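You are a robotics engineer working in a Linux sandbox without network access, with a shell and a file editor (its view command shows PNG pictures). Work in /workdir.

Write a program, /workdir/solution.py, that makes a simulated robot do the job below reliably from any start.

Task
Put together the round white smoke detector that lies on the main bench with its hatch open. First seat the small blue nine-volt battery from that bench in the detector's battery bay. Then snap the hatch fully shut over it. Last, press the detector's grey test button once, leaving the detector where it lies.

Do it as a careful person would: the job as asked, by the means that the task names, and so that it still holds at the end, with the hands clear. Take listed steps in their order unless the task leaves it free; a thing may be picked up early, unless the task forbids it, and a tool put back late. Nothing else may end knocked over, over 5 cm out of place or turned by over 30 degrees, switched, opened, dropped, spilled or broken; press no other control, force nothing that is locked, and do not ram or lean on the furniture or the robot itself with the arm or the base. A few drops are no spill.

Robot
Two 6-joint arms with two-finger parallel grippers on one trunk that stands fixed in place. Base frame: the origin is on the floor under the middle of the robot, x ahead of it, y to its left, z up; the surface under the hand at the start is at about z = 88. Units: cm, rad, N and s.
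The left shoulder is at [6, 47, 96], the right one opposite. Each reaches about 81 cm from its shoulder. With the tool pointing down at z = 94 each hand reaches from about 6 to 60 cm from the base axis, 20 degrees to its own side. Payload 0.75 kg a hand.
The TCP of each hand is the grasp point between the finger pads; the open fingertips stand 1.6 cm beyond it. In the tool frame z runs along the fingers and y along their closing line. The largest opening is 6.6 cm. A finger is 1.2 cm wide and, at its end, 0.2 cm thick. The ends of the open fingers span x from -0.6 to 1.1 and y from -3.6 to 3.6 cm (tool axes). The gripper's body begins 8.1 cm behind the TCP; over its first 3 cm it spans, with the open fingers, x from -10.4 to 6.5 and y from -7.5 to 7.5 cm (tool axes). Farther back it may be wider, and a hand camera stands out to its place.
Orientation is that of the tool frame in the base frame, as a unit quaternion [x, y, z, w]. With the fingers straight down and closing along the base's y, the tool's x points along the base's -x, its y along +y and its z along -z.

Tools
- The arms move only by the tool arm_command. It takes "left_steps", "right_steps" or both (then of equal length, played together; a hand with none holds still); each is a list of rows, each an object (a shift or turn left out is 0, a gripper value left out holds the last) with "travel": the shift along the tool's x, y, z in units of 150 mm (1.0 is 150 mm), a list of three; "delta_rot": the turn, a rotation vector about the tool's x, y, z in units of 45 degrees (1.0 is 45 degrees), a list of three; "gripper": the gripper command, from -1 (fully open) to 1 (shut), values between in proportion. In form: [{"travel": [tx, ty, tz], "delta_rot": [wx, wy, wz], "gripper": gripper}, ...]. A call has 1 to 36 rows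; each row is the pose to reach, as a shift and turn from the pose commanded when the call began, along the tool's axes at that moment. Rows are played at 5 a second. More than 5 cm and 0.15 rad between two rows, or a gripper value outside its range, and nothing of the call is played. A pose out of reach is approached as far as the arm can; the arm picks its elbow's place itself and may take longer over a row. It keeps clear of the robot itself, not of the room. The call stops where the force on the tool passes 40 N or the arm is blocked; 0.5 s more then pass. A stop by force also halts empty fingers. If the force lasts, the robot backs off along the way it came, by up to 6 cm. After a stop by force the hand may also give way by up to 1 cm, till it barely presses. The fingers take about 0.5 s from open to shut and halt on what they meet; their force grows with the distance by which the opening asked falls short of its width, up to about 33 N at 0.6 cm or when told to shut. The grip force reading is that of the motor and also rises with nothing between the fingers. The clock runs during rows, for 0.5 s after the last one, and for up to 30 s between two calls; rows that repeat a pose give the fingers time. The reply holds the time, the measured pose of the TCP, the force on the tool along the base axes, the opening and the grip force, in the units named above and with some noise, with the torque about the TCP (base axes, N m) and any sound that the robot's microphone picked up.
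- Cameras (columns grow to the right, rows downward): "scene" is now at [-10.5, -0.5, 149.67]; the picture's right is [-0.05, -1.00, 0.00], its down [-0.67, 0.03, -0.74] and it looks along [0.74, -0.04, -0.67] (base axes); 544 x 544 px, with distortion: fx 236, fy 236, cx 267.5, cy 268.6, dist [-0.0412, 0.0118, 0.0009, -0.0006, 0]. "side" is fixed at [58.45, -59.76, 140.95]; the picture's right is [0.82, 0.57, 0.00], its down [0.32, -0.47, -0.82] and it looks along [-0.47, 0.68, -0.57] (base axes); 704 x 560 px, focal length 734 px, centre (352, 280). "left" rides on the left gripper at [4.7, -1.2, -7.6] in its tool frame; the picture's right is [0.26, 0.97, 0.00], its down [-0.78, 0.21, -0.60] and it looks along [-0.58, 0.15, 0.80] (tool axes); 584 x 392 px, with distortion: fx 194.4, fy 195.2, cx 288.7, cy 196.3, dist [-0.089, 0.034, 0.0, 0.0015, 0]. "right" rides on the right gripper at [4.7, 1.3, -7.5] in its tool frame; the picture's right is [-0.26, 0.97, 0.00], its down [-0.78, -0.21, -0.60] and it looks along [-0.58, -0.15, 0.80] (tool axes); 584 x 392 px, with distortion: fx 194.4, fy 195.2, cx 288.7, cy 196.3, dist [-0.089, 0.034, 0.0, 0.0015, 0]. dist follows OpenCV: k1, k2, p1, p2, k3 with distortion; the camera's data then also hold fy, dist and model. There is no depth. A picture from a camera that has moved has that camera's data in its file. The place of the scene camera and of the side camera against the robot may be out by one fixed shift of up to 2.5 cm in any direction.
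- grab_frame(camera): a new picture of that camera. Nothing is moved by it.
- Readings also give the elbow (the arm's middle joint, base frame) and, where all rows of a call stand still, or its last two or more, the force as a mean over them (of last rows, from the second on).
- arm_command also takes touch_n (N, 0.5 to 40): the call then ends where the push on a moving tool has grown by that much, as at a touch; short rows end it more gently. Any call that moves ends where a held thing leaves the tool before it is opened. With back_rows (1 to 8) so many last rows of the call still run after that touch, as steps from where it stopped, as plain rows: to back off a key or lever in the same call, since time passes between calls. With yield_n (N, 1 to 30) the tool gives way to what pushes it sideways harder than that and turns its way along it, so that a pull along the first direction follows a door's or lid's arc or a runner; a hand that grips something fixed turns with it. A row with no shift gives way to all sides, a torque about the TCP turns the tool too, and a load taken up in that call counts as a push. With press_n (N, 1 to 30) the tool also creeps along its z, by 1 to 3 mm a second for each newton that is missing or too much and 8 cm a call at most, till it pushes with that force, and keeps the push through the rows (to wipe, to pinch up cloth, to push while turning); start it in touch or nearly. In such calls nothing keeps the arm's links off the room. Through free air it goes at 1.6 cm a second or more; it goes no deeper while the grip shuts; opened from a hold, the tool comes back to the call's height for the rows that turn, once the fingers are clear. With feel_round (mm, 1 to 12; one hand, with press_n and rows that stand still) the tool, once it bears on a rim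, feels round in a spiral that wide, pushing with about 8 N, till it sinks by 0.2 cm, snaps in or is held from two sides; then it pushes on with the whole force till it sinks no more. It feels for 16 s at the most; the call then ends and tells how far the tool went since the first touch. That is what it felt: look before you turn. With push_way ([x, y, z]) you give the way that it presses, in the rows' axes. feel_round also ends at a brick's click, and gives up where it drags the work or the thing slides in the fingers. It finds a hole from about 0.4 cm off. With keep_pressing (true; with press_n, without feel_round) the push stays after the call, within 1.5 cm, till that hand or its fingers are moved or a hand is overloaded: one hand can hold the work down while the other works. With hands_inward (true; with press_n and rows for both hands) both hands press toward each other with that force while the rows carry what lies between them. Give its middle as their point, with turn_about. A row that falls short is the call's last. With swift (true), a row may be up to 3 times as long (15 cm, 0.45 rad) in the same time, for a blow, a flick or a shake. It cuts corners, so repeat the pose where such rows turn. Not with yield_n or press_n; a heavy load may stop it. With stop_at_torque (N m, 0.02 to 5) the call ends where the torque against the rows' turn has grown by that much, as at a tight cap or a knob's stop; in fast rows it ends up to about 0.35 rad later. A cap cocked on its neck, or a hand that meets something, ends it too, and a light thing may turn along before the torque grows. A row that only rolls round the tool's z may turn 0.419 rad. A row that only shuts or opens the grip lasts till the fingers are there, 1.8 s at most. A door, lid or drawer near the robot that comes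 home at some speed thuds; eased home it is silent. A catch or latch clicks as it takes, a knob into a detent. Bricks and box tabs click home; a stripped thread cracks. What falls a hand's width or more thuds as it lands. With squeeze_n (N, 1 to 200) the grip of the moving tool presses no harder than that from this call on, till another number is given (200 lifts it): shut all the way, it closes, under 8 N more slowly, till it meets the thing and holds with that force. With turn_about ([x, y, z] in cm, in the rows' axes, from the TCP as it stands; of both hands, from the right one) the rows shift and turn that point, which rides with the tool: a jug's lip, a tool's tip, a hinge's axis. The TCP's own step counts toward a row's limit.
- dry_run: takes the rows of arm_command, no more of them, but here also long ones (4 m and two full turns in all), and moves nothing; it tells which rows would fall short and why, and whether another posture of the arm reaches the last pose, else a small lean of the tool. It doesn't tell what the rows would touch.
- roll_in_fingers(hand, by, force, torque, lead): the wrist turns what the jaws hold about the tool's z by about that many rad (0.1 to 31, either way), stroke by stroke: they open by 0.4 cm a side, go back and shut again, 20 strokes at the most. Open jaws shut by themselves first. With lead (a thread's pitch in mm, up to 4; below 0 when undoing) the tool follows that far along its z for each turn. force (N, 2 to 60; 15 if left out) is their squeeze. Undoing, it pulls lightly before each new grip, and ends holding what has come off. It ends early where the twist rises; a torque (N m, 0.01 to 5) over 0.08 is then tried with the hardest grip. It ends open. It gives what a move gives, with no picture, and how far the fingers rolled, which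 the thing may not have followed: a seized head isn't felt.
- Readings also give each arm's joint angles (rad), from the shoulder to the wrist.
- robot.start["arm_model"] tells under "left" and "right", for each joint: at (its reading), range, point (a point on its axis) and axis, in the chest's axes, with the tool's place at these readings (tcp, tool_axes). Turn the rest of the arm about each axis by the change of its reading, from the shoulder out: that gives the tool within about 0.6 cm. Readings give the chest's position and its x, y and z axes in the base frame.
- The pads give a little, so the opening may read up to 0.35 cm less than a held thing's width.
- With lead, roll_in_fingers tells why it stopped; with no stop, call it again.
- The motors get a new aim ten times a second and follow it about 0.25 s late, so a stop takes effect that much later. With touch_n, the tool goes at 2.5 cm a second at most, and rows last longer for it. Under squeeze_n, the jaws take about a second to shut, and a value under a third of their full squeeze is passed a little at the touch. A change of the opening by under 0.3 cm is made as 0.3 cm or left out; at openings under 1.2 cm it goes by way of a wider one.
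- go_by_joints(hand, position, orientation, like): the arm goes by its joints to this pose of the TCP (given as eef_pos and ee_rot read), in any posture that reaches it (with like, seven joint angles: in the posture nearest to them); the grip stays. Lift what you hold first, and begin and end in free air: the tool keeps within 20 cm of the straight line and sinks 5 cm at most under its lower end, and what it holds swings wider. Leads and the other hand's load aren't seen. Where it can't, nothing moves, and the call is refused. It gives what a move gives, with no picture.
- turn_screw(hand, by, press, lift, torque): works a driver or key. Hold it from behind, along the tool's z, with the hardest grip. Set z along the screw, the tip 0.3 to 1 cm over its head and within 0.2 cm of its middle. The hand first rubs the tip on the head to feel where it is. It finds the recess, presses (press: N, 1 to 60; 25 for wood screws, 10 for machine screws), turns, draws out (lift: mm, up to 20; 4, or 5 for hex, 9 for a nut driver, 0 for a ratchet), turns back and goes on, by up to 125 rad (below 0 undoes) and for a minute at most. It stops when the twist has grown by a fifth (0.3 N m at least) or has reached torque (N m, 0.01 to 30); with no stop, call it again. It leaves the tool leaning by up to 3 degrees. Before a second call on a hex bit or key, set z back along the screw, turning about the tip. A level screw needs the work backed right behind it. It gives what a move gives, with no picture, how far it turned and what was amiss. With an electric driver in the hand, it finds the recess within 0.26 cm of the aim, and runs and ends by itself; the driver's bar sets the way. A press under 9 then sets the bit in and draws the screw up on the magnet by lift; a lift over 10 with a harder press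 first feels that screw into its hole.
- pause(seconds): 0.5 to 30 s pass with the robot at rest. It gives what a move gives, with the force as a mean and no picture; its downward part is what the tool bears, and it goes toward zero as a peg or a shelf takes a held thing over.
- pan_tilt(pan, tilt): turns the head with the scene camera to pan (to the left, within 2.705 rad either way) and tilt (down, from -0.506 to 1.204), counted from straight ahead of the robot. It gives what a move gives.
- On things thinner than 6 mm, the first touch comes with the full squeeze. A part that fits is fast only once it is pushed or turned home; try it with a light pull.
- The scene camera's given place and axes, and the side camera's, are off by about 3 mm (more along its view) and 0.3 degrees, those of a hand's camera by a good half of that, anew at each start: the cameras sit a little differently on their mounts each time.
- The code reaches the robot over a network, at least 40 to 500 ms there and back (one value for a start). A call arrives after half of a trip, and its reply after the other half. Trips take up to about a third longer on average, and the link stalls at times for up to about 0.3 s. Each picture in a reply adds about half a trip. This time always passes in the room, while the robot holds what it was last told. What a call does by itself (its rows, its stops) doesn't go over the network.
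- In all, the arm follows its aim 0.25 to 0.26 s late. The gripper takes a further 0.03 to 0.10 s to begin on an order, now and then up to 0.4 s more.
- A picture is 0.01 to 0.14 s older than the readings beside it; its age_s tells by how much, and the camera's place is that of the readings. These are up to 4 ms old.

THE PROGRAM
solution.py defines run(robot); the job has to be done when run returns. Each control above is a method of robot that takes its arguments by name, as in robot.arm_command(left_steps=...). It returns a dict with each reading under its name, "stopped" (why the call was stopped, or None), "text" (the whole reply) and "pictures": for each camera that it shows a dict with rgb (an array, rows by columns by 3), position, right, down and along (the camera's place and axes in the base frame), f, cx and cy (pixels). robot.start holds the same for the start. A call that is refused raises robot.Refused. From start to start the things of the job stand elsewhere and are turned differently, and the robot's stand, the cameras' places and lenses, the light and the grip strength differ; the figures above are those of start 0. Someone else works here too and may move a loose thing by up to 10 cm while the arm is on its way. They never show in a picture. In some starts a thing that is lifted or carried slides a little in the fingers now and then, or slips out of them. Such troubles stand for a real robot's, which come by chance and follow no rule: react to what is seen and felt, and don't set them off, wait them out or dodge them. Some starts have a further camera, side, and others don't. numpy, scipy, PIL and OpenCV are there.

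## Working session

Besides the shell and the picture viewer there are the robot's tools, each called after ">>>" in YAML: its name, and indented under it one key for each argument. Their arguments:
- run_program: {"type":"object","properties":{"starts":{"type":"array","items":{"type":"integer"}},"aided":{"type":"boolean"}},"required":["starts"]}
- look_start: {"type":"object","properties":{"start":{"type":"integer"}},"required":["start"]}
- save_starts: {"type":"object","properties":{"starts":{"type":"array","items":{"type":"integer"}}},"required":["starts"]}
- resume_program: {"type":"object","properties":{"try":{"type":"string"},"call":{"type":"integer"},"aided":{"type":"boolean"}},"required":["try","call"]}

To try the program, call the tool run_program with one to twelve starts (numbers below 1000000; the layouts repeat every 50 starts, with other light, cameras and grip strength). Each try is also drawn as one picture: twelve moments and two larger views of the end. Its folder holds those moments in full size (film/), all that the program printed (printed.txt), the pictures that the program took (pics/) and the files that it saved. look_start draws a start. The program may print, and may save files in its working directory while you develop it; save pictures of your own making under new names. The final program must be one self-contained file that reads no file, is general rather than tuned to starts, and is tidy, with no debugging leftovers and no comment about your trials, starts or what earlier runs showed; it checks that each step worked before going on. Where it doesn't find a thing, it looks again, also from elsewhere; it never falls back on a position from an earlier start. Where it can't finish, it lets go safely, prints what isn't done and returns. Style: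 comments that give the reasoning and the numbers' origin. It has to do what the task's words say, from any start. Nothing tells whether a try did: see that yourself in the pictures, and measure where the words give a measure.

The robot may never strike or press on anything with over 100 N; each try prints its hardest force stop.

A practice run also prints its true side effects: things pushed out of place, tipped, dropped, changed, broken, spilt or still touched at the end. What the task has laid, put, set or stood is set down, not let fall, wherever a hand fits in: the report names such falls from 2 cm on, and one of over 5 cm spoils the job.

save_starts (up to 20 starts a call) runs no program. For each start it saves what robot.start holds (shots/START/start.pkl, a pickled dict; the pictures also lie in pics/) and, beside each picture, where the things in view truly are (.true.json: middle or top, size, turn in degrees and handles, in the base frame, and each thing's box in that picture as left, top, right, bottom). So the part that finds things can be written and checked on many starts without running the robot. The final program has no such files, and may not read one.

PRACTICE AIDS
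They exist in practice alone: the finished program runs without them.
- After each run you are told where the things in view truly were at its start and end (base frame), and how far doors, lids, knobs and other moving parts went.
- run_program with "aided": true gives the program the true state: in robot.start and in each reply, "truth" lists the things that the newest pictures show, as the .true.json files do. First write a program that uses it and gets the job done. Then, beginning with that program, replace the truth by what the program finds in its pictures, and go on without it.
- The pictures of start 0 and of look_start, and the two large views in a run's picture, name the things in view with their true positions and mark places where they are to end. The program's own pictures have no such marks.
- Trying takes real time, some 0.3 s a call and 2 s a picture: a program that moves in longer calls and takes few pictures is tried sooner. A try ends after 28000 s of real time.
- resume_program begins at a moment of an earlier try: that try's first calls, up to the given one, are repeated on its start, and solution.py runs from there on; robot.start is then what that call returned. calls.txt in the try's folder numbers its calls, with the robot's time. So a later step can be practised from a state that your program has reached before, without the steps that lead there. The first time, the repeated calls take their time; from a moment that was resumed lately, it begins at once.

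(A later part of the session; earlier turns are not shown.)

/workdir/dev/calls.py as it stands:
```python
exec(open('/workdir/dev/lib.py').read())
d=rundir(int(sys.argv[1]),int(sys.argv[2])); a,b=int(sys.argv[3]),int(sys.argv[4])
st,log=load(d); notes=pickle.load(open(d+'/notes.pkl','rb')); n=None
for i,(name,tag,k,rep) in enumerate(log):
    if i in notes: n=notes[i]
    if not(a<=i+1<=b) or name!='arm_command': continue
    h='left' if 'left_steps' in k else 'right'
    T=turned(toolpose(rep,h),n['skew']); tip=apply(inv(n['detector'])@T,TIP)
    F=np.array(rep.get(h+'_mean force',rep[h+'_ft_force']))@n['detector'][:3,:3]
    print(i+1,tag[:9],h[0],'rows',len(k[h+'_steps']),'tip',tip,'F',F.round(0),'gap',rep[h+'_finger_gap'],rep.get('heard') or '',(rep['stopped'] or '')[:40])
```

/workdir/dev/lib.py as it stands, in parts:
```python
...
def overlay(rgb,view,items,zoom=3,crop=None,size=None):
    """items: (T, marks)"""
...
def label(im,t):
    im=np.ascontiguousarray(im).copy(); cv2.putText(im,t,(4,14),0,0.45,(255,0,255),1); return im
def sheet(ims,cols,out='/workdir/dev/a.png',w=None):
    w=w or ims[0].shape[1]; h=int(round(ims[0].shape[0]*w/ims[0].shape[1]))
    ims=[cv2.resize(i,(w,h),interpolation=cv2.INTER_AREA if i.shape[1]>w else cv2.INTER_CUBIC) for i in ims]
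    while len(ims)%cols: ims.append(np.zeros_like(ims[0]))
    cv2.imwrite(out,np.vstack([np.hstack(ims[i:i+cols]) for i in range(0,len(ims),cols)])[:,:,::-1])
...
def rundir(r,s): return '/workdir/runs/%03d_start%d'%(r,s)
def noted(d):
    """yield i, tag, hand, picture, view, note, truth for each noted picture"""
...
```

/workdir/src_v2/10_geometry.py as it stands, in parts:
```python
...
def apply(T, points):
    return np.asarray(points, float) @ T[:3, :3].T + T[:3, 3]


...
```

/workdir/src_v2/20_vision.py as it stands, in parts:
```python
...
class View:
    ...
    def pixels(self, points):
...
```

>>> run_program:
  starts: [6,13,11,17,19,20,22,23,24,25,26,27]
  aided: true

```text
start 6: the program ran to its end; ended at 146 s after 74 calls; force stops 0; side effects: none; picture: runs/018_start6/film.png
truly, at the start (base frame, cm): nine-volt battery middle [29.5, -13.4, 88.8], turned -63.0 degrees; detector battery bay top [38.0, 14.9, 89.2], turned -90.0 degrees; battery hatch middle [41.1, 15.0, 94.8], turned to 105.0 degrees (shut 0.0, open 105.0); detector test button middle [43.0, 16.0, 92.2], slid to -0.0 (shut 0.0, open 0.4); freshly filled sample board middle [35.0, -53.0, 88.9], turned -93.0 degrees; battery contact springs middle [38.0, 12.5, 90.2], slid to -0.0 (shut 0.0, open 0.5); smoke detector middle [40.0, 15.0, 89.8], turned -90.0 degrees; mitred return piece middle [57.0, -42.5, 88.9], turned -85.0 degrees; mitred return piece middle [57.0, -35.0, 88.9], turned -90.0 degrees; sleeved cable splice middle [60.0, -55.0, 88.5], turned 0.0 degrees; sleeved cable splice middle [60.0, -60.0, 88.5], turned 4.0 degrees; glued casing on backer middle [36.0, -80.0, 89.5], turned -88.0 degrees; marked drawer front middle [64.0, 17.0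, 90.1], turned -90.0 degrees
truly, at the end (base frame, cm): nine-volt battery middle [38.0, 15.1, 90.0], turned -90.0 degrees; detector battery bay top [37.9, 15.0, 89.2], turned -90.0 degrees; battery hatch middle [36.9, 15.1, 91.6], turned to -0.0 degrees (shut 0.0, open 105.0); detector test button middle [42.9, 16.1, 92.2], slid to -0.0 (shut 0.0, open 0.4); freshly filled sample board middle [35.0, -53.0, 88.9], turned -93.0 degrees; smoke detector middle [39.9, 15.1, 89.8], turned -90.0 degrees; mitred return piece middle [57.0, -35.0, 88.9], turned -90.0 degrees; mitred return piece middle [57.0, -42.5, 88.9], turned -85.0 degrees
truly, parts that move: battery hatch turns from 0 (shut) to 105 (open) degrees: 105 at the start, -0 to 105 on the way, -0 at the end; detector test button slides from 0 (shut) to 4 (open) mm: -0 at the start, -0 to 4 on the way, -0 at the end; battery contact springs slides from 0 (shut) to 5 (open) mm: -0 at the start, -0 to 1.2 on the way, 0.8 at the end
#64 shut_hatch click
#71 press_button click
Done: the battery is seated, the hatch is shut and the test button has been pressed.
END calls 74 pictures 25 clock [146.3] cpu 17

start 13: the program ran to its end; ended at 130 s after 62 calls; force stops 0; side effects: none; picture: runs/018_start13/film.png
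truly, at the start (base frame, cm): nine-volt battery middle [43.9, -23.8, 88.8], turned 177.0 degrees; detector battery bay top [38.0, -0.1, 89.2], turned -90.0 degrees; battery hatch middle [41.1, 0.0, 94.8], turned to 105.0 degrees (shut 0.0, open 105.0); detector test button middle [43.0, 1.0, 92.2], slid to -0.0 (shut 0.0, open 0.4); battery contact springs middle [38.0, -2.5, 90.2], slid to -0.0 (shut 0.0, open 0.5); smoke detector middle [40.0, 0.0, 89.8], turned -90.0 degrees; filled trim board middle [60.0, -30.0, 88.9], turned -88.0 degrees; marked drawer front middle [64.0, 2.0, 90.1], turned -90.0 degrees
truly, at the end (base frame, cm): nine-volt battery middle [38.0, 0.1, 90.0], turned -90.0 degrees; detector battery bay top [38.0, -0.1, 89.2], turned -90.0 degrees; battery hatch middle [37.0, 0.0, 91.6], turned to -0.0 degrees (shut 0.0, open 105.0); detector test button middle [43.0, 1.0, 92.2], slid to -0.0 (shut 0.0, open 0.4); battery contact springs middle [38.0, -2.6, 90.2], slid to 0.08 (shut 0.0, open 0.5); smoke detector middle [40.0, 0.0, 89.8], turned -90.0 degrees; filled trim board middle [60.0, -30.0, 88.9], turned -88.0 degrees; freshly filled sample board middle [35.0, -68.0, 88.9], turned -93.0 degrees; mitred return piece middle [57.0, -50.0, 88.9], turned -90.0 degrees; freshly glued block middle [31.0, 74.0, 90.5], turned -88.0 degrees
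truly, parts that move: battery hatch turns from 0 (shut) to 105 (open) degrees: 105 at the start, -0 to 105 on the way, -0 at the end; detector test button slides from 0 (shut) to 4 (open) mm: -0 at the start, -0 to 4 on the way, -0 at the end; battery contact springs slides from 0 (shut) to 5 (open) mm: -0 at the start, -0 to 0.8 on the way, 0.8 at the end; glue gun switch turns from -25 (shut) to 25 (open) degrees: -25 at the start, -25 to -25 on the way, -25 at the end; glue gun trigger slides from 0 (shut) to 9 (open) mm: -0 at the start, -0 to -0 on the way, -0 at the end; right runner screw slides from 0 (shut) to 14 (open) mm: 14 at the start, 14 to 14 on the way, 14 at the end
Trying again: the battery is not where it was.
#52 shut_hatch click
#59 press_button click
Done: the battery is seated, the hatch is shut and the test button has been pressed.
END calls 62 pictures 21 clock [130.0] cpu 15

start 11: the program ran to its end; ended at 138 s after 68 calls; force stops 0; side effects: none; picture: runs/018_start11/film.png
truly, at the start (base frame, cm): nine-volt battery middle [43.6, -9.5, 88.8], turned 99.0 degrees; detector battery bay top [33.0, 9.9, 89.2], turned -90.0 degrees; battery hatch middle [36.1, 10.0, 94.8], turned to 105.0 degrees (shut 0.0, open 105.0); detector test button middle [38.0, 11.0, 92.2], slid to -0.0 (shut 0.0, open 0.4); battery contact springs middle [33.0, 7.5, 90.2], slid to -0.0 (shut 0.0, open 0.5); smoke detector middle [35.0, 10.0, 89.8], turned -90.0 degrees; marked drawer front middle [59.0, 12.0, 90.1], turned -90.0 degrees; filled trim board middle [55.0, -20.0, 88.9], turned -88.0 degrees; middle runner screw middle [59.0, 50.0, 91.0], slid to 0.0 (shut 0.0, open 1.4)
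truly, at the end (base frame, cm): nine-volt battery middle [33.1, 10.1, 90.0], turned -90.0 degrees; detector battery bay top [33.0, 10.0, 89.2], turned -90.0 degrees; battery hatch middle [32.1, 10.1, 91.6], turned to -0.0 degrees (shut 0.0, open 105.0); detector test button middle [38.0, 11.1, 92.2], slid to -0.0 (shut 0.0, open 0.4); smoke detector middle [35.0, 10.1, 89.8], turned -90.0 degrees; freshly filled sample board middle [30.0, -58.0, 88.9], turned -93.0 degrees; battery contact springs middle [33.1, 7.5, 90.2], slid to 0.08 (shut 0.0, open 0.5); mitred return piece middle [52.0, -40.0, 88.9], turned -90.0 degrees; mitred return piece middle [52.0, -47.5, 88.9], turned -85.0 degrees; filled trim board middle [55.0, -20.0, 88.9], turned -88.0 degrees; middle runner screw middle [59.0, 50.0, 91.0], slid to 0.0 (shut 0.0, open 1.4); marked drawer front middle [59.0, 12.0, 90.1], turned -90.0 degrees
truly, parts that move: battery hatch turns from 0 (shut) to 105 (open) degrees: 105 at the start, -0 to 105 on the way, -0 at the end; detector test button slides from 0 (shut) to 4 (open) mm: -0 at the start, -0 to 4 on the way, -0 at the end; battery contact springs slides from 0 (shut) to 5 (open) mm: -0 at the start, -0 to 1.2 on the way, 0.8 at the end; middle runner screw slides from 0 (shut) to 14 (open) mm: 0 at the start, 0 to 0 on the way, 0 at the end; glue gun switch turns from -25 (shut) to 25 (open) degrees: -25 at the start, -25 to -25 on the way, -25 at the end; glue gun trigger slides from 0 (shut) to 9 (open) mm: -0 at the start, -0 to -0 on the way, -0 at the end
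#59 sweep_hatch click
#65 press_button click
Done: the battery is seated, the hatch is shut and the test button has been pressed.
END calls 68 pictures 24 clock [137.7] cpu 15

start 17: the program ran to its end; ended at 177 s after 87 calls; force stops 0; side effects: none; picture: runs/018_start17/film.png
truly, at the start (base frame, cm): nine-volt battery middle [41.7, -15.4, 88.8], turned -32.0 degrees; detector battery bay top [38.0, 14.9, 89.2], turned -90.0 degrees; battery hatch middle [41.1, 15.0, 94.8], turned to 105.0 degrees (shut 0.0, open 105.0); detector test button middle [43.0, 16.0, 92.2], slid to -0.0 (shut 0.0, open 0.4); battery contact springs middle [38.0, 12.5, 90.2], slid to -0.0 (shut 0.0, open 0.5); smoke detector middle [40.0, 15.0, 89.8], turned -90.0 degrees; filled trim board middle [60.0, -15.0, 88.9], turned -88.0 degrees; marked drawer front middle [64.0, 17.0, 90.1], turned -90.0 degrees
truly, at the end (base frame, cm): nine-volt battery middle [37.9, 15.1, 90.0], turned -90.0 degrees; detector battery bay top [38.0, 15.0, 89.2], turned -90.0 degrees; battery hatch middle [37.1, 15.1, 91.6], turned to -0.0 degrees (shut 0.0, open 105.0); detector test button middle [43.0, 16.1, 92.2], slid to -0.0 (shut 0.0, open 0.4); freshly filled sample board middle [35.0, -53.0, 88.9], turned -93.0 degrees; smoke detector middle [40.0, 15.1, 89.8], turned -90.0 degrees; mitred return piece middle [57.0, -35.0, 88.9], turned -90.0 degrees; mitred return piece middle [57.0, -42.5, 88.9], turned -85.0 degrees; filled trim board middle [60.0, -15.0, 88.9], turned -88.0 degrees
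truly, parts that move: battery hatch turns from 0 (shut) to 105 (open) degrees: 105 at the start, -0 to 105 on the way, -0 at the end; detector test button slides from 0 (shut) to 4 (open) mm: -0 at the start, -0 to 4 on the way, -0 at the end; battery contact springs slides from 0 (shut) to 5 (open) mm: -0 at the start, -0 to 0.8 on the way, 0.8 at the end; glue gun trigger slides from 0 (shut) to 9 (open) mm: -0 at the start, -0 to -0 on the way, -0 at the end; glue gun switch turns from -25 (shut) to 25 (open) degrees: -25 at the start, -25 to -25 on the way, -25 at the end; right runner screw slides from 0 (shut) to 14 (open) mm: 14 at the start, 14 to 14 on the way, 14 at the end
Trying again: the battery is not where it was.
#77 shut_hatch click
#84 press_button click
Done: the battery is seated, the hatch is shut and the test button has been pressed.
END calls 87 pictures 30 clock [176.7] cpu 23

start 19: the program ran to its end; ended at 235 s after 88 calls; force stops 0; side effects: none; picture: runs/018_start19/film.png
truly, at the start (base frame, cm): nine-volt battery middle [36.7, -7.2, 88.8], turned 77.0 degrees; detector battery bay top [38.0, 9.9, 89.2], turned -90.0 degrees; battery hatch middle [41.1, 10.0, 94.8], turned to 105.0 degrees (shut 0.0, open 105.0); battery contact springs middle [38.0, 7.5, 90.2], slid to -0.0 (shut 0.0, open 0.5); smoke detector middle [40.0, 10.0, 89.8], turned -90.0 degrees; marked drawer front middle [64.0, 12.0, 90.1], turned -90.0 degrees; filled trim board middle [60.0, -20.0, 88.9], turned -88.0 degrees
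truly, at the end (base frame, cm): nine-volt battery middle [38.1, 10.1, 90.0], turned -90.0 degrees; detector battery bay top [38.0, 10.0, 89.2], turned -90.0 degrees; battery hatch middle [37.0, 10.1, 91.6], turned to -0.0 degrees (shut 0.0, open 105.0); detector test button middle [43.0, 11.1, 92.2], slid to -0.0 (shut 0.0, open 0.4); freshly filled sample board middle [35.0, -58.0, 88.9], turned -93.0 degrees; smoke detector middle [40.0, 10.1, 89.8], turned -90.0 degrees; battery contact springs middle [38.0, 7.4, 90.2], slid to 0.08 (shut 0.0, open 0.5); mitred return piece middle [57.0, -40.0, 88.9], turned -90.0 degrees; mitred return piece middle [57.0, -47.5, 88.9], turned -85.0 degrees; filled trim board middle [60.0, -20.0, 88.9], turned -88.0 degrees
truly, parts that move: battery hatch turns from 0 (shut) to 105 (open) degrees: 105 at the start, -0 to 105 on the way, -0 at the end; battery contact springs slides from 0 (shut) to 5 (open) mm: -0 at the start, -0 to 0.8 on the way, 0.8 at the end; detector test button slides from 0 (shut) to 4 (open) mm: -0 at the start, -0 to 4 on the way, -0 at the end; right runner screw slides from 0 (shut) to 14 (open) mm: 14 at the start, 14 to 14 on the way, 14 at the end
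Trying again: the battery is not in sight.
#79 sweep_hatch click
#85 press_button click
Done: the battery is seated, the hatch is shut and the test button has been pressed.
END calls 88 pictures 32 clock [234.7] cpu 36

start 20: the program ran to its end; ended at 111 s after 56 calls; force stops 0; side effects: none; picture: runs/018_start20/film.png
truly, at the start (base frame, cm): nine-volt battery middle [37.9, -18.6, 88.8], turned 51.0 degrees; detector battery bay top [33.0, -0.1, 89.2], turned -90.0 degrees; battery hatch middle [36.1, 0.0, 94.8], turned to 105.0 degrees (shut 0.0, open 105.0); detector test button middle [38.0, 1.0, 92.2], slid to -0.0 (shut 0.0, open 0.4); smoke detector middle [35.0, 0.0, 89.8], turned -90.0 degrees; battery contact springs middle [33.0, -2.5, 90.2], slid to -0.0 (shut 0.0, open 0.5); filled trim board middle [55.0, -30.0, 88.9], turned -88.0 degrees; marked drawer front middle [59.0, 2.0, 90.1], turned -90.0 degrees; mitred return piece middle [52.0, -50.0, 88.9], turned -90.0 degrees
truly, at the end (base frame, cm): nine-volt battery middle [33.2, 0.2, 90.0], turned -90.0 degrees; detector battery bay top [33.0, 0.0, 89.2], turned -90.0 degrees; battery hatch middle [32.0, 0.1, 91.6], turned to -0.0 degrees (shut 0.0, open 105.0); detector test button middle [38.0, 1.1, 92.2], slid to -0.0 (shut 0.0, open 0.4); battery contact springs middle [33.0, -2.5, 90.2], slid to 0.08 (shut 0.0, open 0.5); filled trim board middle [55.0, -30.0, 88.9], turned -88.0 degrees; mitred return piece middle [52.0, -50.0, 88.9], turned -90.0 degrees; smoke detector middle [35.0, 0.1, 89.8], turned -90.0 degrees; freshly filled sample board middle [30.0, -68.0, 88.9], turned -93.0 degrees; mitred return piece middle [52.0, -57.5, 88.9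], turned -85.0 degrees; freshly glued block middle [26.0, 74.0, 90.5], turned -88.0 degrees; dark pine sample middle [42.5, 69.0, 89.0], turned -87.0 degrees; freshly glued block middle [32.0, 74.0, 90.5], turned -90.0 degrees
truly, parts that move: battery hatch turns from 0 (shut) to 105 (open) degrees: 105 at the start, -0 to 105 on the way, -0 at the end; detector test button slides from 0 (shut) to 4 (open) mm: -0 at the start, -0 to 4 on the way, -0 at the end; battery contact springs slides from 0 (shut) to 5 (open) mm: -0 at the start, -0 to 0.8 on the way, 0.8 at the end; glue gun switch turns from -25 (shut) to 25 (open) degrees: -25 at the start, -25 to -25 on the way, -25 at the end; glue gun trigger slides from 0 (shut) to 9 (open) mm: -0 at the start, -0 to -0 on the way, -0 at the end
#46 shut_hatch click
#53 press_button click
Done: the battery is seated, the hatch is shut and the test button has been pressed.
END calls 56 pictures 19 clock [111.1] cpu 13

start 22: the program ran to its end; ended at 990 s after 305 calls; force stops 0; side effects: cell tipped; picture: runs/018_start22/film.png
truly, at the start (base frame, cm): nine-volt battery middle [44.1, -12.6, 88.8], turned 91.0 degrees; detector battery bay top [43.0, 9.9, 89.2], turned -90.0 degrees; battery hatch middle [46.1, 10.0, 94.8], turned to 105.0 degrees (shut 0.0, open 105.0); detector test button middle [48.0, 11.0, 92.2], slid to -0.0 (shut 0.0, open 0.4); smoke detector middle [45.0, 10.0, 89.8], turned -90.0 degrees; battery contact springs middle [43.0, 7.5, 90.2], slid to -0.0 (shut 0.0, open 0.5); marked drawer front middle [69.0, 12.0, 90.1], turned -90.0 degrees; filled trim board middle [65.0, -20.0, 88.9], turned -88.0 degrees
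truly, at the end (base frame, cm): nine-volt battery middle [42.7, 10.0, 90.5], turned -85.0 degrees; detector battery bay top [43.0, 9.9, 89.2], turned -90.0 degrees; battery hatch middle [46.1, 10.0, 94.8], turned to 104.8 degrees (shut 0.0, open 105.0); detector test button middle [48.0, 11.0, 92.2], slid to -0.0 (shut 0.0, open 0.4); freshly filled sample board middle [40.0, -58.0, 88.9], turned -93.0 degrees; smoke detector middle [45.0, 10.0, 89.8], turned -90.0 degrees; mitred return piece middle [62.0, -40.0, 88.9], turned -90.0 degrees; mitred return piece middle [62.0, -47.5, 88.9], turned -85.0 degrees
truly, parts that move: battery hatch turns from 0 (shut) to 105 (open) degrees: 105 at the start, 104.8 to 105 on the way, 104.8 at the end; detector test button slides from 0 (shut) to 4 (open) mm: -0 at the start, -0 to -0 on the way, -0 at the end; battery contact springs slides from 0 (shut) to 5 (open) mm: -0 at the start, -0 to -0 on the way, -0 at the end; glue gun trigger slides from 0 (shut) to 9 (open) mm: -0 at the start, -0 to -0 on the way, -0 at the end; heat gun trigger slides from 0 (shut) to 7 (open) mm: -0 at the start, -0 to -0 on the way, -0 at the end; cordless screwdriver chuck turns from 0 (shut) to 360 (open) degrees: -0 at the start, -0 to -0 on the way, -0 at the end; cordless drill chuck turns from 0 (shut) to 360 (open) degrees: 0 at the start, 0 to 0 on the way, 0 at the end; right runner screw slides from 0 (shut) to 14 (open) mm: 14 at the start, 14 to 14 on the way, 14 at the end
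Trying again: the battery is not in sight.
#71 locate_battery row 1 (row 1: joint 6 at its end (1 is at the shoulder); short by 2.1 cm and 0.052 rad)
#73 locate_battery row 2 (row 2: joint 6 at its end (1 is at the shoulder); short by 1.1 cm and 0.105 rad)
Trying again: the battery is not in sight.
Trying again: the battery is not in sight.
Not done: seating the battery, shutting the hatch, pressing the test button; no battery was found.
END calls 305 pictures 126 clock [990.2] cpu 327

start 23: the program ran to its end; ended at 133 s after 70 calls; force stops 0; side effects: none; picture: runs/018_start23/film.png
truly, at the start (base frame, cm): nine-volt battery middle [36.9, -11.1, 88.8], turned 12.0 degrees; detector battery bay top [33.0, 9.9, 89.2], turned -90.0 degrees; battery hatch middle [36.1, 10.0, 94.8], turned to 105.0 degrees (shut 0.0, open 105.0); detector test button middle [38.0, 11.0, 92.2], slid to -0.0 (shut 0.0, open 0.4); battery contact springs middle [33.0, 7.5, 90.2], slid to -0.0 (shut 0.0, open 0.5); smoke detector middle [35.0, 10.0, 89.8], turned -90.0 degrees; marked drawer front middle [59.0, 12.0, 90.1], turned -90.0 degrees; filled trim board middle [55.0, -20.0, 88.9], turned -88.0 degrees; right runner screw middle [59.0, 39.0, 89.6], slid to 1.4 (shut 0.0, open 1.4)
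truly, at the end (base frame, cm): nine-volt battery middle [33.1, 10.1, 90.0], turned -90.0 degrees; detector battery bay top [33.0, 10.0, 89.2], turned -90.0 degrees; battery hatch middle [32.0, 10.1, 91.6], turned to -0.0 degrees (shut 0.0, open 105.0); detector test button middle [38.0, 11.0, 92.2], slid to -0.0 (shut 0.0, open 0.4); smoke detector middle [35.0, 10.0, 89.8], turned -90.0 degrees; freshly filled sample board middle [30.0, -58.0, 88.9], turned -93.0 degrees; battery contact springs middle [33.0, 7.4, 90.2], slid to 0.08 (shut 0.0, open 0.5); mitred return piece middle [52.0, -40.0, 88.9], turned -90.0 degrees; mitred return piece middle [52.0, -47.5, 88.9], turned -85.0 degrees; filled trim board middle [55.0, -20.0, 88.9], turned -88.0 degrees; right runner screw middle [59.0, 39.0, 89.6], slid to 1.4 (shut 0.0, open 1.4); middle runner screw middle [59.0, 50.0, 91.0], slid to 0.0 (shut 0.0, open 1.4); marked drawer front middle [59.0, 12.0, 90.1], turned -90.0 degrees
truly, parts that move: battery hatch turns from 0 (shut) to 105 (open) degrees: 105 at the start, -0 to 105 on the way, -0 at the end; detector test button slides from 0 (shut) to 4 (open) mm: -0 at the start, -0 to 4 on the way, -0 at the end; battery contact springs slides from 0 (shut) to 5 (open) mm: -0 at the start, -0 to 0.9 on the way, 0.8 at the end; right runner screw slides from 0 (shut) to 14 (open) mm: 14 at the start, 14 to 14 on the way, 14 at the end; middle runner screw slides from 0 (shut) to 14 (open) mm: 0 at the start, 0 to 0 on the way, 0 at the end; glue gun trigger slides from 0 (shut) to 9 (open) mm: -0 at the start, -0 to -0 on the way, -0 at the end; glue gun switch turns from -25 (shut) to 25 (open) degrees: -25 at the start, -25 to -25 on the way, -25 at the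 end
#60 shut_hatch click
#67 press_button click
Done: the battery is seated, the hatch is shut and the test button has been pressed.
END calls 70 pictures 24 clock [133.0] cpu 18

start 24: the program ran to its end; ended at 125 s after 54 calls; force stops 0; side effects: none; picture: runs/018_start24/film.png
truly, at the start (base frame, cm): nine-volt battery middle [36.0, -10.6, 88.8], turned -4.0 degrees; detector battery bay top [38.0, 4.9, 89.2], turned -90.0 degrees; battery hatch middle [41.1, 5.0, 94.8], turned to 105.0 degrees (shut 0.0, open 105.0); detector test button middle [43.0, 6.0, 92.2], slid to -0.0 (shut 0.0, open 0.4); battery contact springs middle [38.0, 2.5, 90.2], slid to -0.0 (shut 0.0, open 0.5); smoke detector middle [40.0, 5.0, 89.8], turned -90.0 degrees; marked drawer front middle [64.0, 7.0, 90.1], turned -90.0 degrees; filled trim board middle [60.0, -25.0, 88.9], turned -88.0 degrees
truly, at the end (base frame, cm): nine-volt battery middle [38.2, 5.2, 90.0], turned -90.0 degrees; detector battery bay top [38.1, 5.1, 89.2], turned -90.0 degrees; battery hatch middle [37.1, 5.2, 91.6], turned to -0.0 degrees (shut 0.0, open 105.0); detector test button middle [43.1, 6.1, 92.2], slid to -0.0 (shut 0.0, open 0.4); freshly filled sample board middle [35.0, -63.0, 88.9], turned -93.0 degrees; smoke detector middle [40.1, 5.1, 89.8], turned -90.0 degrees; battery contact springs middle [38.0, 2.5, 90.2], slid to 0.08 (shut 0.0, open 0.5); mitred return piece middle [57.0, -45.0, 88.9], turned -90.0 degrees; filled trim board middle [60.0, -25.0, 88.9], turned -88.0 degrees; mitred return piece middle [57.0, -52.5, 88.9], turned -85.0 degrees
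truly, parts that move: battery hatch turns from 0 (shut) to 105 (open) degrees: 105 at the start, -0 to 105 on the way, -0 at the end; detector test button slides from 0 (shut) to 4 (open) mm: -0 at the start, -0 to 4 on the way, -0 at the end; battery contact springs slides from 0 (shut) to 5 (open) mm: -0 at the start, -0 to 0.8 on the way, 0.8 at the end; glue gun switch turns from -25 (shut) to 25 (open) degrees: -25 at the start, -25 to -25 on the way, -25 at the end; middle runner screw slides from 0 (shut) to 14 (open) mm: 0 at the start, 0 to 0 on the way, 0 at the end
#44 shut_hatch click
#51 press_button click
Done: the battery is seated, the hatch is shut and the test button has been pressed.
END calls 54 pictures 18 clock [124.6] cpu 12

start 25: the program ran to its end; ended at 142 s after 68 calls; force stops 0; side effects: none; picture: runs/018_start25/film.png
truly, at the start (base frame, cm): nine-volt battery middle [42.3, -23.4, 88.8], turned -110.0 degrees; detector battery bay top [33.0, 4.9, 89.2], turned -90.0 degrees; battery hatch middle [36.1, 5.0, 94.8], turned to 105.0 degrees (shut 0.0, open 105.0); detector test button middle [38.0, 6.0, 92.2], slid to -0.0 (shut 0.0, open 0.4); battery contact springs middle [33.0, 2.5, 90.2], slid to -0.0 (shut 0.0, open 0.5); smoke detector middle [35.0, 5.0, 89.8], turned -90.0 degrees; marked drawer front middle [59.0, 7.0, 90.1], turned -90.0 degrees; filled trim board middle [55.0, -25.0, 88.9], turned -88.0 degrees
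truly, at the end (base frame, cm): nine-volt battery middle [32.8, 4.7, 90.0], turned -89.0 degrees; detector battery bay top [32.8, 4.6, 89.2], turned -89.0 degrees; battery hatch middle [31.8, 4.7, 91.6], turned to -0.0 degrees (shut 0.0, open 105.0); detector test button middle [37.8, 5.8, 92.2], slid to -0.0 (shut 0.0, open 0.4); smoke detector middle [34.8, 4.8, 89.8], turned -89.0 degrees; mitred return piece middle [52.0, -45.0, 88.9], turned -90.0 degrees; freshly filled sample board middle [30.0, -63.0, 88.9], turned -93.0 degrees; battery contact springs middle [32.8, 2.1, 90.2], slid to 0.08 (shut 0.0, open 0.5); filled trim board middle [55.0, -25.0, 88.9], turned -88.0 degrees; mitred return piece middle [52.0, -52.5, 88.9], turned -85.0 degrees; middle runner screw middle [59.0, 45.0, 91.0], slid to 0.0 (shut 0.0, open 1.4)
truly, parts that move: battery hatch turns from 0 (shut) to 105 (open) degrees: 105 at the start, -0 to 105 on the way, -0 at the end; detector test button slides from 0 (shut) to 4 (open) mm: -0 at the start, -0 to 4 on the way, -0 at the end; battery contact springs slides from 0 (shut) to 5 (open) mm: -0 at the start, -0 to 0.8 on the way, 0.8 at the end; middle runner screw slides from 0 (shut) to 14 (open) mm: 0 at the start, 0 to 0 on the way, 0 at the end; glue gun trigger slides from 0 (shut) to 9 (open) mm: -0 at the start, -0 to -0 on the way, -0 at the end; glue gun switch turns from -25 (shut) to 25 (open) degrees: -25 at the start, -25 to -25 on the way, -25 at the end; right runner screw slides from 0 (shut) to 14 (open) mm: 14 at the start, 14 to 14 on the way, 14 at the end
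Trying again: the battery is not where it was.
#58 shut_hatch click
#65 press_button click
Done: the battery is seated, the hatch is shut and the test button has been pressed.
END calls 68 pictures 23 clock [142.2] cpu 16

start 26: the program ran to its end; ended at 149 s after 74 calls; force stops 0; side effects: none; picture: runs/018_start26/film.png
truly, at the start (base frame, cm): nine-volt battery middle [49.5, -7.0, 88.8], turned -28.0 degrees; detector battery bay top [43.0, 9.9, 89.2], turned -90.0 degrees; battery hatch middle [46.1, 10.0, 94.8], turned to 105.0 degrees (shut 0.0, open 105.0); detector test button middle [48.0, 11.0, 92.2], slid to -0.0 (shut 0.0, open 0.4); battery contact springs middle [43.0, 7.5, 90.2], slid to -0.0 (shut 0.0, open 0.5); smoke detector middle [45.0, 10.0, 89.8], turned -90.0 degrees; filled trim board middle [65.0, -20.0, 88.9], turned -88.0 degrees
truly, at the end (base frame, cm): nine-volt battery middle [42.7, 10.3, 90.0], turned -91.0 degrees; detector battery bay top [42.9, 10.2, 89.2], turned -91.0 degrees; battery hatch middle [41.9, 10.3, 91.6], turned to -0.0 degrees (shut 0.0, open 105.0); detector test button middle [47.9, 11.3, 92.2], slid to -0.0 (shut 0.0, open 0.4); freshly filled sample board middle [40.0, -58.0, 88.9], turned -93.0 degrees; smoke detector middle [44.9, 10.3, 89.8], turned -91.0 degrees; battery contact springs middle [42.9, 7.7, 90.2], slid to 0.08 (shut 0.0, open 0.5); mitred return piece middle [62.0, -40.0, 88.9], turned -90.0 degrees; mitred return piece middle [62.0, -47.5, 88.9], turned -85.0 degrees
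truly, parts that move: battery hatch turns from 0 (shut) to 105 (open) degrees: 105 at the start, -0 to 105 on the way, -0 at the end; detector test button slides from 0 (shut) to 4 (open) mm: -0 at the start, -0 to 4 on the way, -0 at the end; battery contact springs slides from 0 (shut) to 5 (open) mm: -0 at the start, -0 to 0.8 on the way, 0.8 at the end; glue gun trigger slides from 0 (shut) to 9 (open) mm: -0 at the start, -0 to -0 on the way, -0 at the end; glue gun switch turns from -25 (shut) to 25 (open) degrees: -25 at the start, -25 to -25 on the way, -25 at the end
#65 shut_hatch click
#71 press_button click
Done: the battery is seated, the hatch is shut and the test button has been pressed.
END calls 74 pictures 25 clock [149.4] cpu 18

start 27: the program ran to its end; ended at 128 s after 59 calls; force stops 0; side effects: none; picture: runs/018_start27/film.png
truly, at the start (base frame, cm): nine-volt battery middle [34.7, -14.4, 88.8], turned -137.0 degrees; detector battery bay top [38.0, 9.9, 89.2], turned -90.0 degrees; battery hatch middle [41.1, 10.0, 94.8], turned to 105.0 degrees (shut 0.0, open 105.0); detector test button middle [43.0, 11.0, 92.2], slid to -0.0 (shut 0.0, open 0.4); smoke detector middle [40.0, 10.0, 89.8], turned -90.0 degrees; battery contact springs middle [38.0, 7.5, 90.2], slid to -0.0 (shut 0.0, open 0.5); marked drawer front middle [64.0, 12.0, 90.1], turned -90.0 degrees; filled trim board middle [60.0, -20.0, 88.9], turned -88.0 degrees
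truly, at the end (base frame, cm): nine-volt battery middle [38.1, 10.2, 90.0], turned -91.0 degrees; detector battery bay top [38.0, 10.1, 89.2], turned -91.0 degrees; battery hatch middle [37.0, 10.2, 91.6], turned to -0.0 degrees (shut 0.0, open 105.0); detector test button middle [43.0, 11.1, 92.2], slid to -0.0 (shut 0.0, open 0.4); freshly filled sample board middle [35.0, -58.0, 88.9], turned -93.0 degrees; smoke detector middle [40.0, 10.2, 89.8], turned -91.0 degrees; battery contact springs middle [37.9, 7.6, 90.2], slid to 0.08 (shut 0.0, open 0.5); mitred return piece middle [57.0, -40.0, 88.9], turned -90.0 degrees; mitred return piece middle [57.0, -47.5, 88.9], turned -85.0 degrees; filled trim board middle [60.0, -20.0, 88.9], turned -88.0 degrees
truly, parts that move: battery hatch turns from 0 (shut) to 105 (open) degrees: 105 at the start, -0 to 105 on the way, -0 at the end; detector test button slides from 0 (shut) to 4 (open) mm: -0 at the start, -0 to 4 on the way, -0 at the end; battery contact springs slides from 0 (shut) to 5 (open) mm: -0 at the start, -0 to 1.7 on the way, 0.8 at the end; glue gun switch turns from -25 (shut) to 25 (open) degrees: -25 at the start, -25 to -25 on the way, -25 at the end; glue gun trigger slides from 0 (shut) to 9 (open) mm: -0 at the start, -0 to -0 on the way, -0 at the end
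#49 shut_hatch click
#56 press_button click
Done: the battery is seated, the hatch is shut and the test button has been pressed.
END calls 59 pictures 20 clock [127.5] cpu 13
```

```bash
cd /workdir && sed -n '1,60p' runs/018_start22/trace.txt | cut -c1-170 | grep -n "" | sed -n '18,60p'; python3 dev/calls.py 18 22 44 66
```

```text
18:>> inspect_detector #26 t=43
19: #30 l inspect_d=True g6.6 d [45.0 10.0 87.5] y-90 | [16.8 -4.1 1.2] y-31 l1 | T [16.9 -4.4 0.8] y-26 l0 d [45.0 10.0] y-90 h105
20:>> plan #30 t=53
21:   plan left yaw 90 tilt 33 -
22:>> pick #30 t=53
23: #33 l look=Fals g6.6 d [45.0 10.0 87.5] y-90 | [17.2 -4.1 0.8] y-26 l2 | T [16.9 -4.4 0.8] y-26 l0 d [45.0 10.0] y-90 h105
24: #35 l look=Fals g6.6 d [45.0 10.0 87.5] y-90 | [17.1 -4.2 1.0] y-26 l3 | T [16.9 -4.4 0.8] y-26 l0 d [45.0 10.0] y-90 h105
25: #37 l look=Fals g6.6 d [45.0 10.0 87.5] y-90 | [17.1 -4.3 1.1] y-27 l3 | T [16.9 -4.4 0.8] y-26 l0 d [45.0 10.0] y-90 h105
26: #40 l look=Fals g4.7 d [45.0 10.0 87.5] y-90 | [17.0 -4.3 3.2] y-26 l2 | T [16.7 -4.4 2.9] y-26 l1 d [45.0 10.0] y-90 h105
27:>> insert #40 t=75
28: #42 l look=True g4.7 d [45.0 9.6 87.8] y-92 | [0.2 -8.3 4.8] y1 l1 | T [0.1 -8.4 4.8] y1 l1 d [45.0 10.0] y-90 h105
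29: #44 l look=True g4.7 d [45.0 9.8 87.9] y-92 | [0.4 -2.2 4.9] y0 l1 | T [0.4 -2.2 4.9] y0 l1 d [45.0 10.0] y-90 h105
30: #46 l look=True g4.7 d [45.0 9.8 87.9] y-91 | [0.2 -1.7 4.3] y0 l0 | T [0.2 -1.8 4.3] y0 l2 d [45.0 10.0] y-90 h105
31: #50 l look=rais g6.5 d [45.0 9.7 87.7] y-91 | [0.2 -1.8 4.5] y0 l0 | T [-0.0 -2.3 2.5] y5 l90 d [45.0 10.0] y-90 h105
32:Trying again: the battery is not in sight.
33:>> let_go #50 t=90
34:>> inspect_detector #51 t=97
35: #54 l inspect_d=True g6.5 d [44.8 9.8 87.8] y-91 | [0.2 -1.6 4.4] y0 l0 | T [-0.0 -2.3 2.5] y5 l90 d [45.0 10.0] y-90 h105
36:>> locate_battery #54 t=101
37:>> survey #58 t=115
38:>> inspect_detector #62 t=130
39: #64 r inspect_d=True g6.6 d [45.3 9.9 88.3] y-94 | [0.5 -2.0 3.9] y2 l0 | T [-0.0 -2.3 2.5] y5 l90 d [45.0 10.0] y-90 h105
40:#71 locate_battery row 1 (row 1: joint 6 at its end (1 is at the shoulder); short by 2.1 cm and 0.052 rad)
41:#73 locate_battery row 2 (row 2: joint 6 at its end (1 is at the shoulder); short by 1.1 cm and 0.105 rad)
42:>> survey #75 t=161
43:>> inspect_detector #79 t=175
44: #81 l inspect_d=True g6.5 d [44.9 10.0 87.5] y-91 | [0.4 -1.7 4.7] y-1 l0 | T [-0.0 -2.3 2.5] y5 l90 d [45.0 10.0] y-90 h105
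45:>> inspect_detector #85 t=189
46: #88 r inspect_d=True g6.6 d [45.3 9.9 88.3] y-94 | [0.5 -2.0 3.9] y2 l0 | T [-0.0 -2.3 2.5] y5 l90 d [45.0 10.0] y-90 h105
47:>> survey #93 t=218
48:>> inspect_detector #96 t=232
49: #98 l inspect_d=True g6.5 d [44.9 10.0 87.5] y-91 | [0.4 -1.7 4.7] y-1 l0 | T [-0.0 -2.3 2.5] y5 l90 d [45.0 10.0] y-90 h105
50: #102 l locate_ba=None g6.5 d [45.1 9.8 87.8] y-91 | [-0.0 -0.6 0.9] y5 l0 | T [-0.0 -2.3 2.5] y5 l90 d [45.0 10.0] y-90 h105
51:>> plan #102 t=247
52:   plan left yaw 90 tilt 33 -
53:>> pick #102 t=247
54: #104 l look=rais g6.5 d [45.2 9.8 88.0] y-91 | [-0.0 -0.6 0.7] y5 l0 | T [-0.0 -2.3 2.5] y5 l90 d [45.0 10.0] y-90 h105
55:Trying again: the battery is not in sight.
56:>> let_go #104 t=256
57:>> inspect_detector #105 t=264
58: #107 l inspect_d=True g6.5 d [45.0 9.7 87.9] y-91 | [-0.2 -0.4 0.8] y5 l0 | T [-0.0 -2.3 2.5] y5 l90 d [45.0 10.0] y-90 h105
59:>> locate_battery #107 t=266
60:>> survey #111 t=279
45 insert l rows 3 tip [ 0.18 -1.77  4.41] F [2. 1. 6.] gap 4.74  
47 insert l rows 3 tip [ 0.12 -1.75  4.32] F [-2. -1. -0.] gap 5.14  
48 insert l rows 5 tip [-0.15 -1.99  5.75] F [-0.  0. -9.] gap 5.14  
49 insert l rows 6 tip [-0.07 -6.41  6.38] F [-0.  1. -9.] gap 6.55  
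51 let_go l rows 5 tip [-0.04 -6.64  9.31] F [ 0.  0. -9.] gap 6.55  
52 inspect_d l rows 4 tip [-0.07 -6.67 13.92] F [ 0. -0. -9.] gap 6.55  
53 inspect_d l rows 9 tip [-2.38 -2.63 14.07] F [15. 10.  2.] gap 6.55  
55 locate_ba l rows 12 tip [-1.68  2.12 13.88] F [-18. -19. -10.] gap 6.55  
57 locate_ba l rows 13 tip [-2.8  -4.51 14.34] F [13. 10.  2.] gap 6.55  
59 survey l rows 36 tip [-21.56 -20.61  18.22] F [9. 9. 5.] gap 6.55  
60 survey l rows 4 tip [-22.64 -21.49  18.41] F [8. 9. 5.] gap 6.55  
63 inspect_d r rows 28 tip [ 3.52  1.31 12.96] F [ 23. -22.  -8.] gap 6.59  
65 locate_ba r rows 3 tip [ 3.97  0.8  13.45] F [ 1. -1. -9.] gap 6.59  
66 locate_ba r rows 23 tip [ 73.71 -13.33  12.81] F [-7. -9. -8.] gap 6.59  
```

```bash
cd /workdir && python3 - <<'E'
exec(open('/workdir/dev/lib.py').read())
ims=[]
for i,tag,c,p,v,n,tr in noted(rundir(18,22)):
    if i+1 in (46,50,54,56,58,64):
        if n: D=n['detector']
        ims.append(label(overlay(p['rgb'],v,[],crop=(*v.pixels(apply(D,[[0,-2,3]]))[0],70),size=500),'#%d'%(i+1)))
sheet(ims,3)
E
grep -h "left the tool" runs/01*/trace.txt | cut -c1-60; grep -l "left the tool" runs/01*/trace.txt; ls -d runs/01[3-9]* | wc -l
```

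```text
#48 insert stopped in row 7 (right hand): the held thing lef
#23 set_down stopped in row 13 (right hand): the held thing 
#18 pick stopped in row 5 (right hand): the held thing left 
#20 set_down stopped in row 9 (right hand): the held thing l
runs/015_start15/trace.txt
runs/015_start5/trace.txt
runs/016_start3/trace.txt
runs/017_start17/trace.txt
46
```

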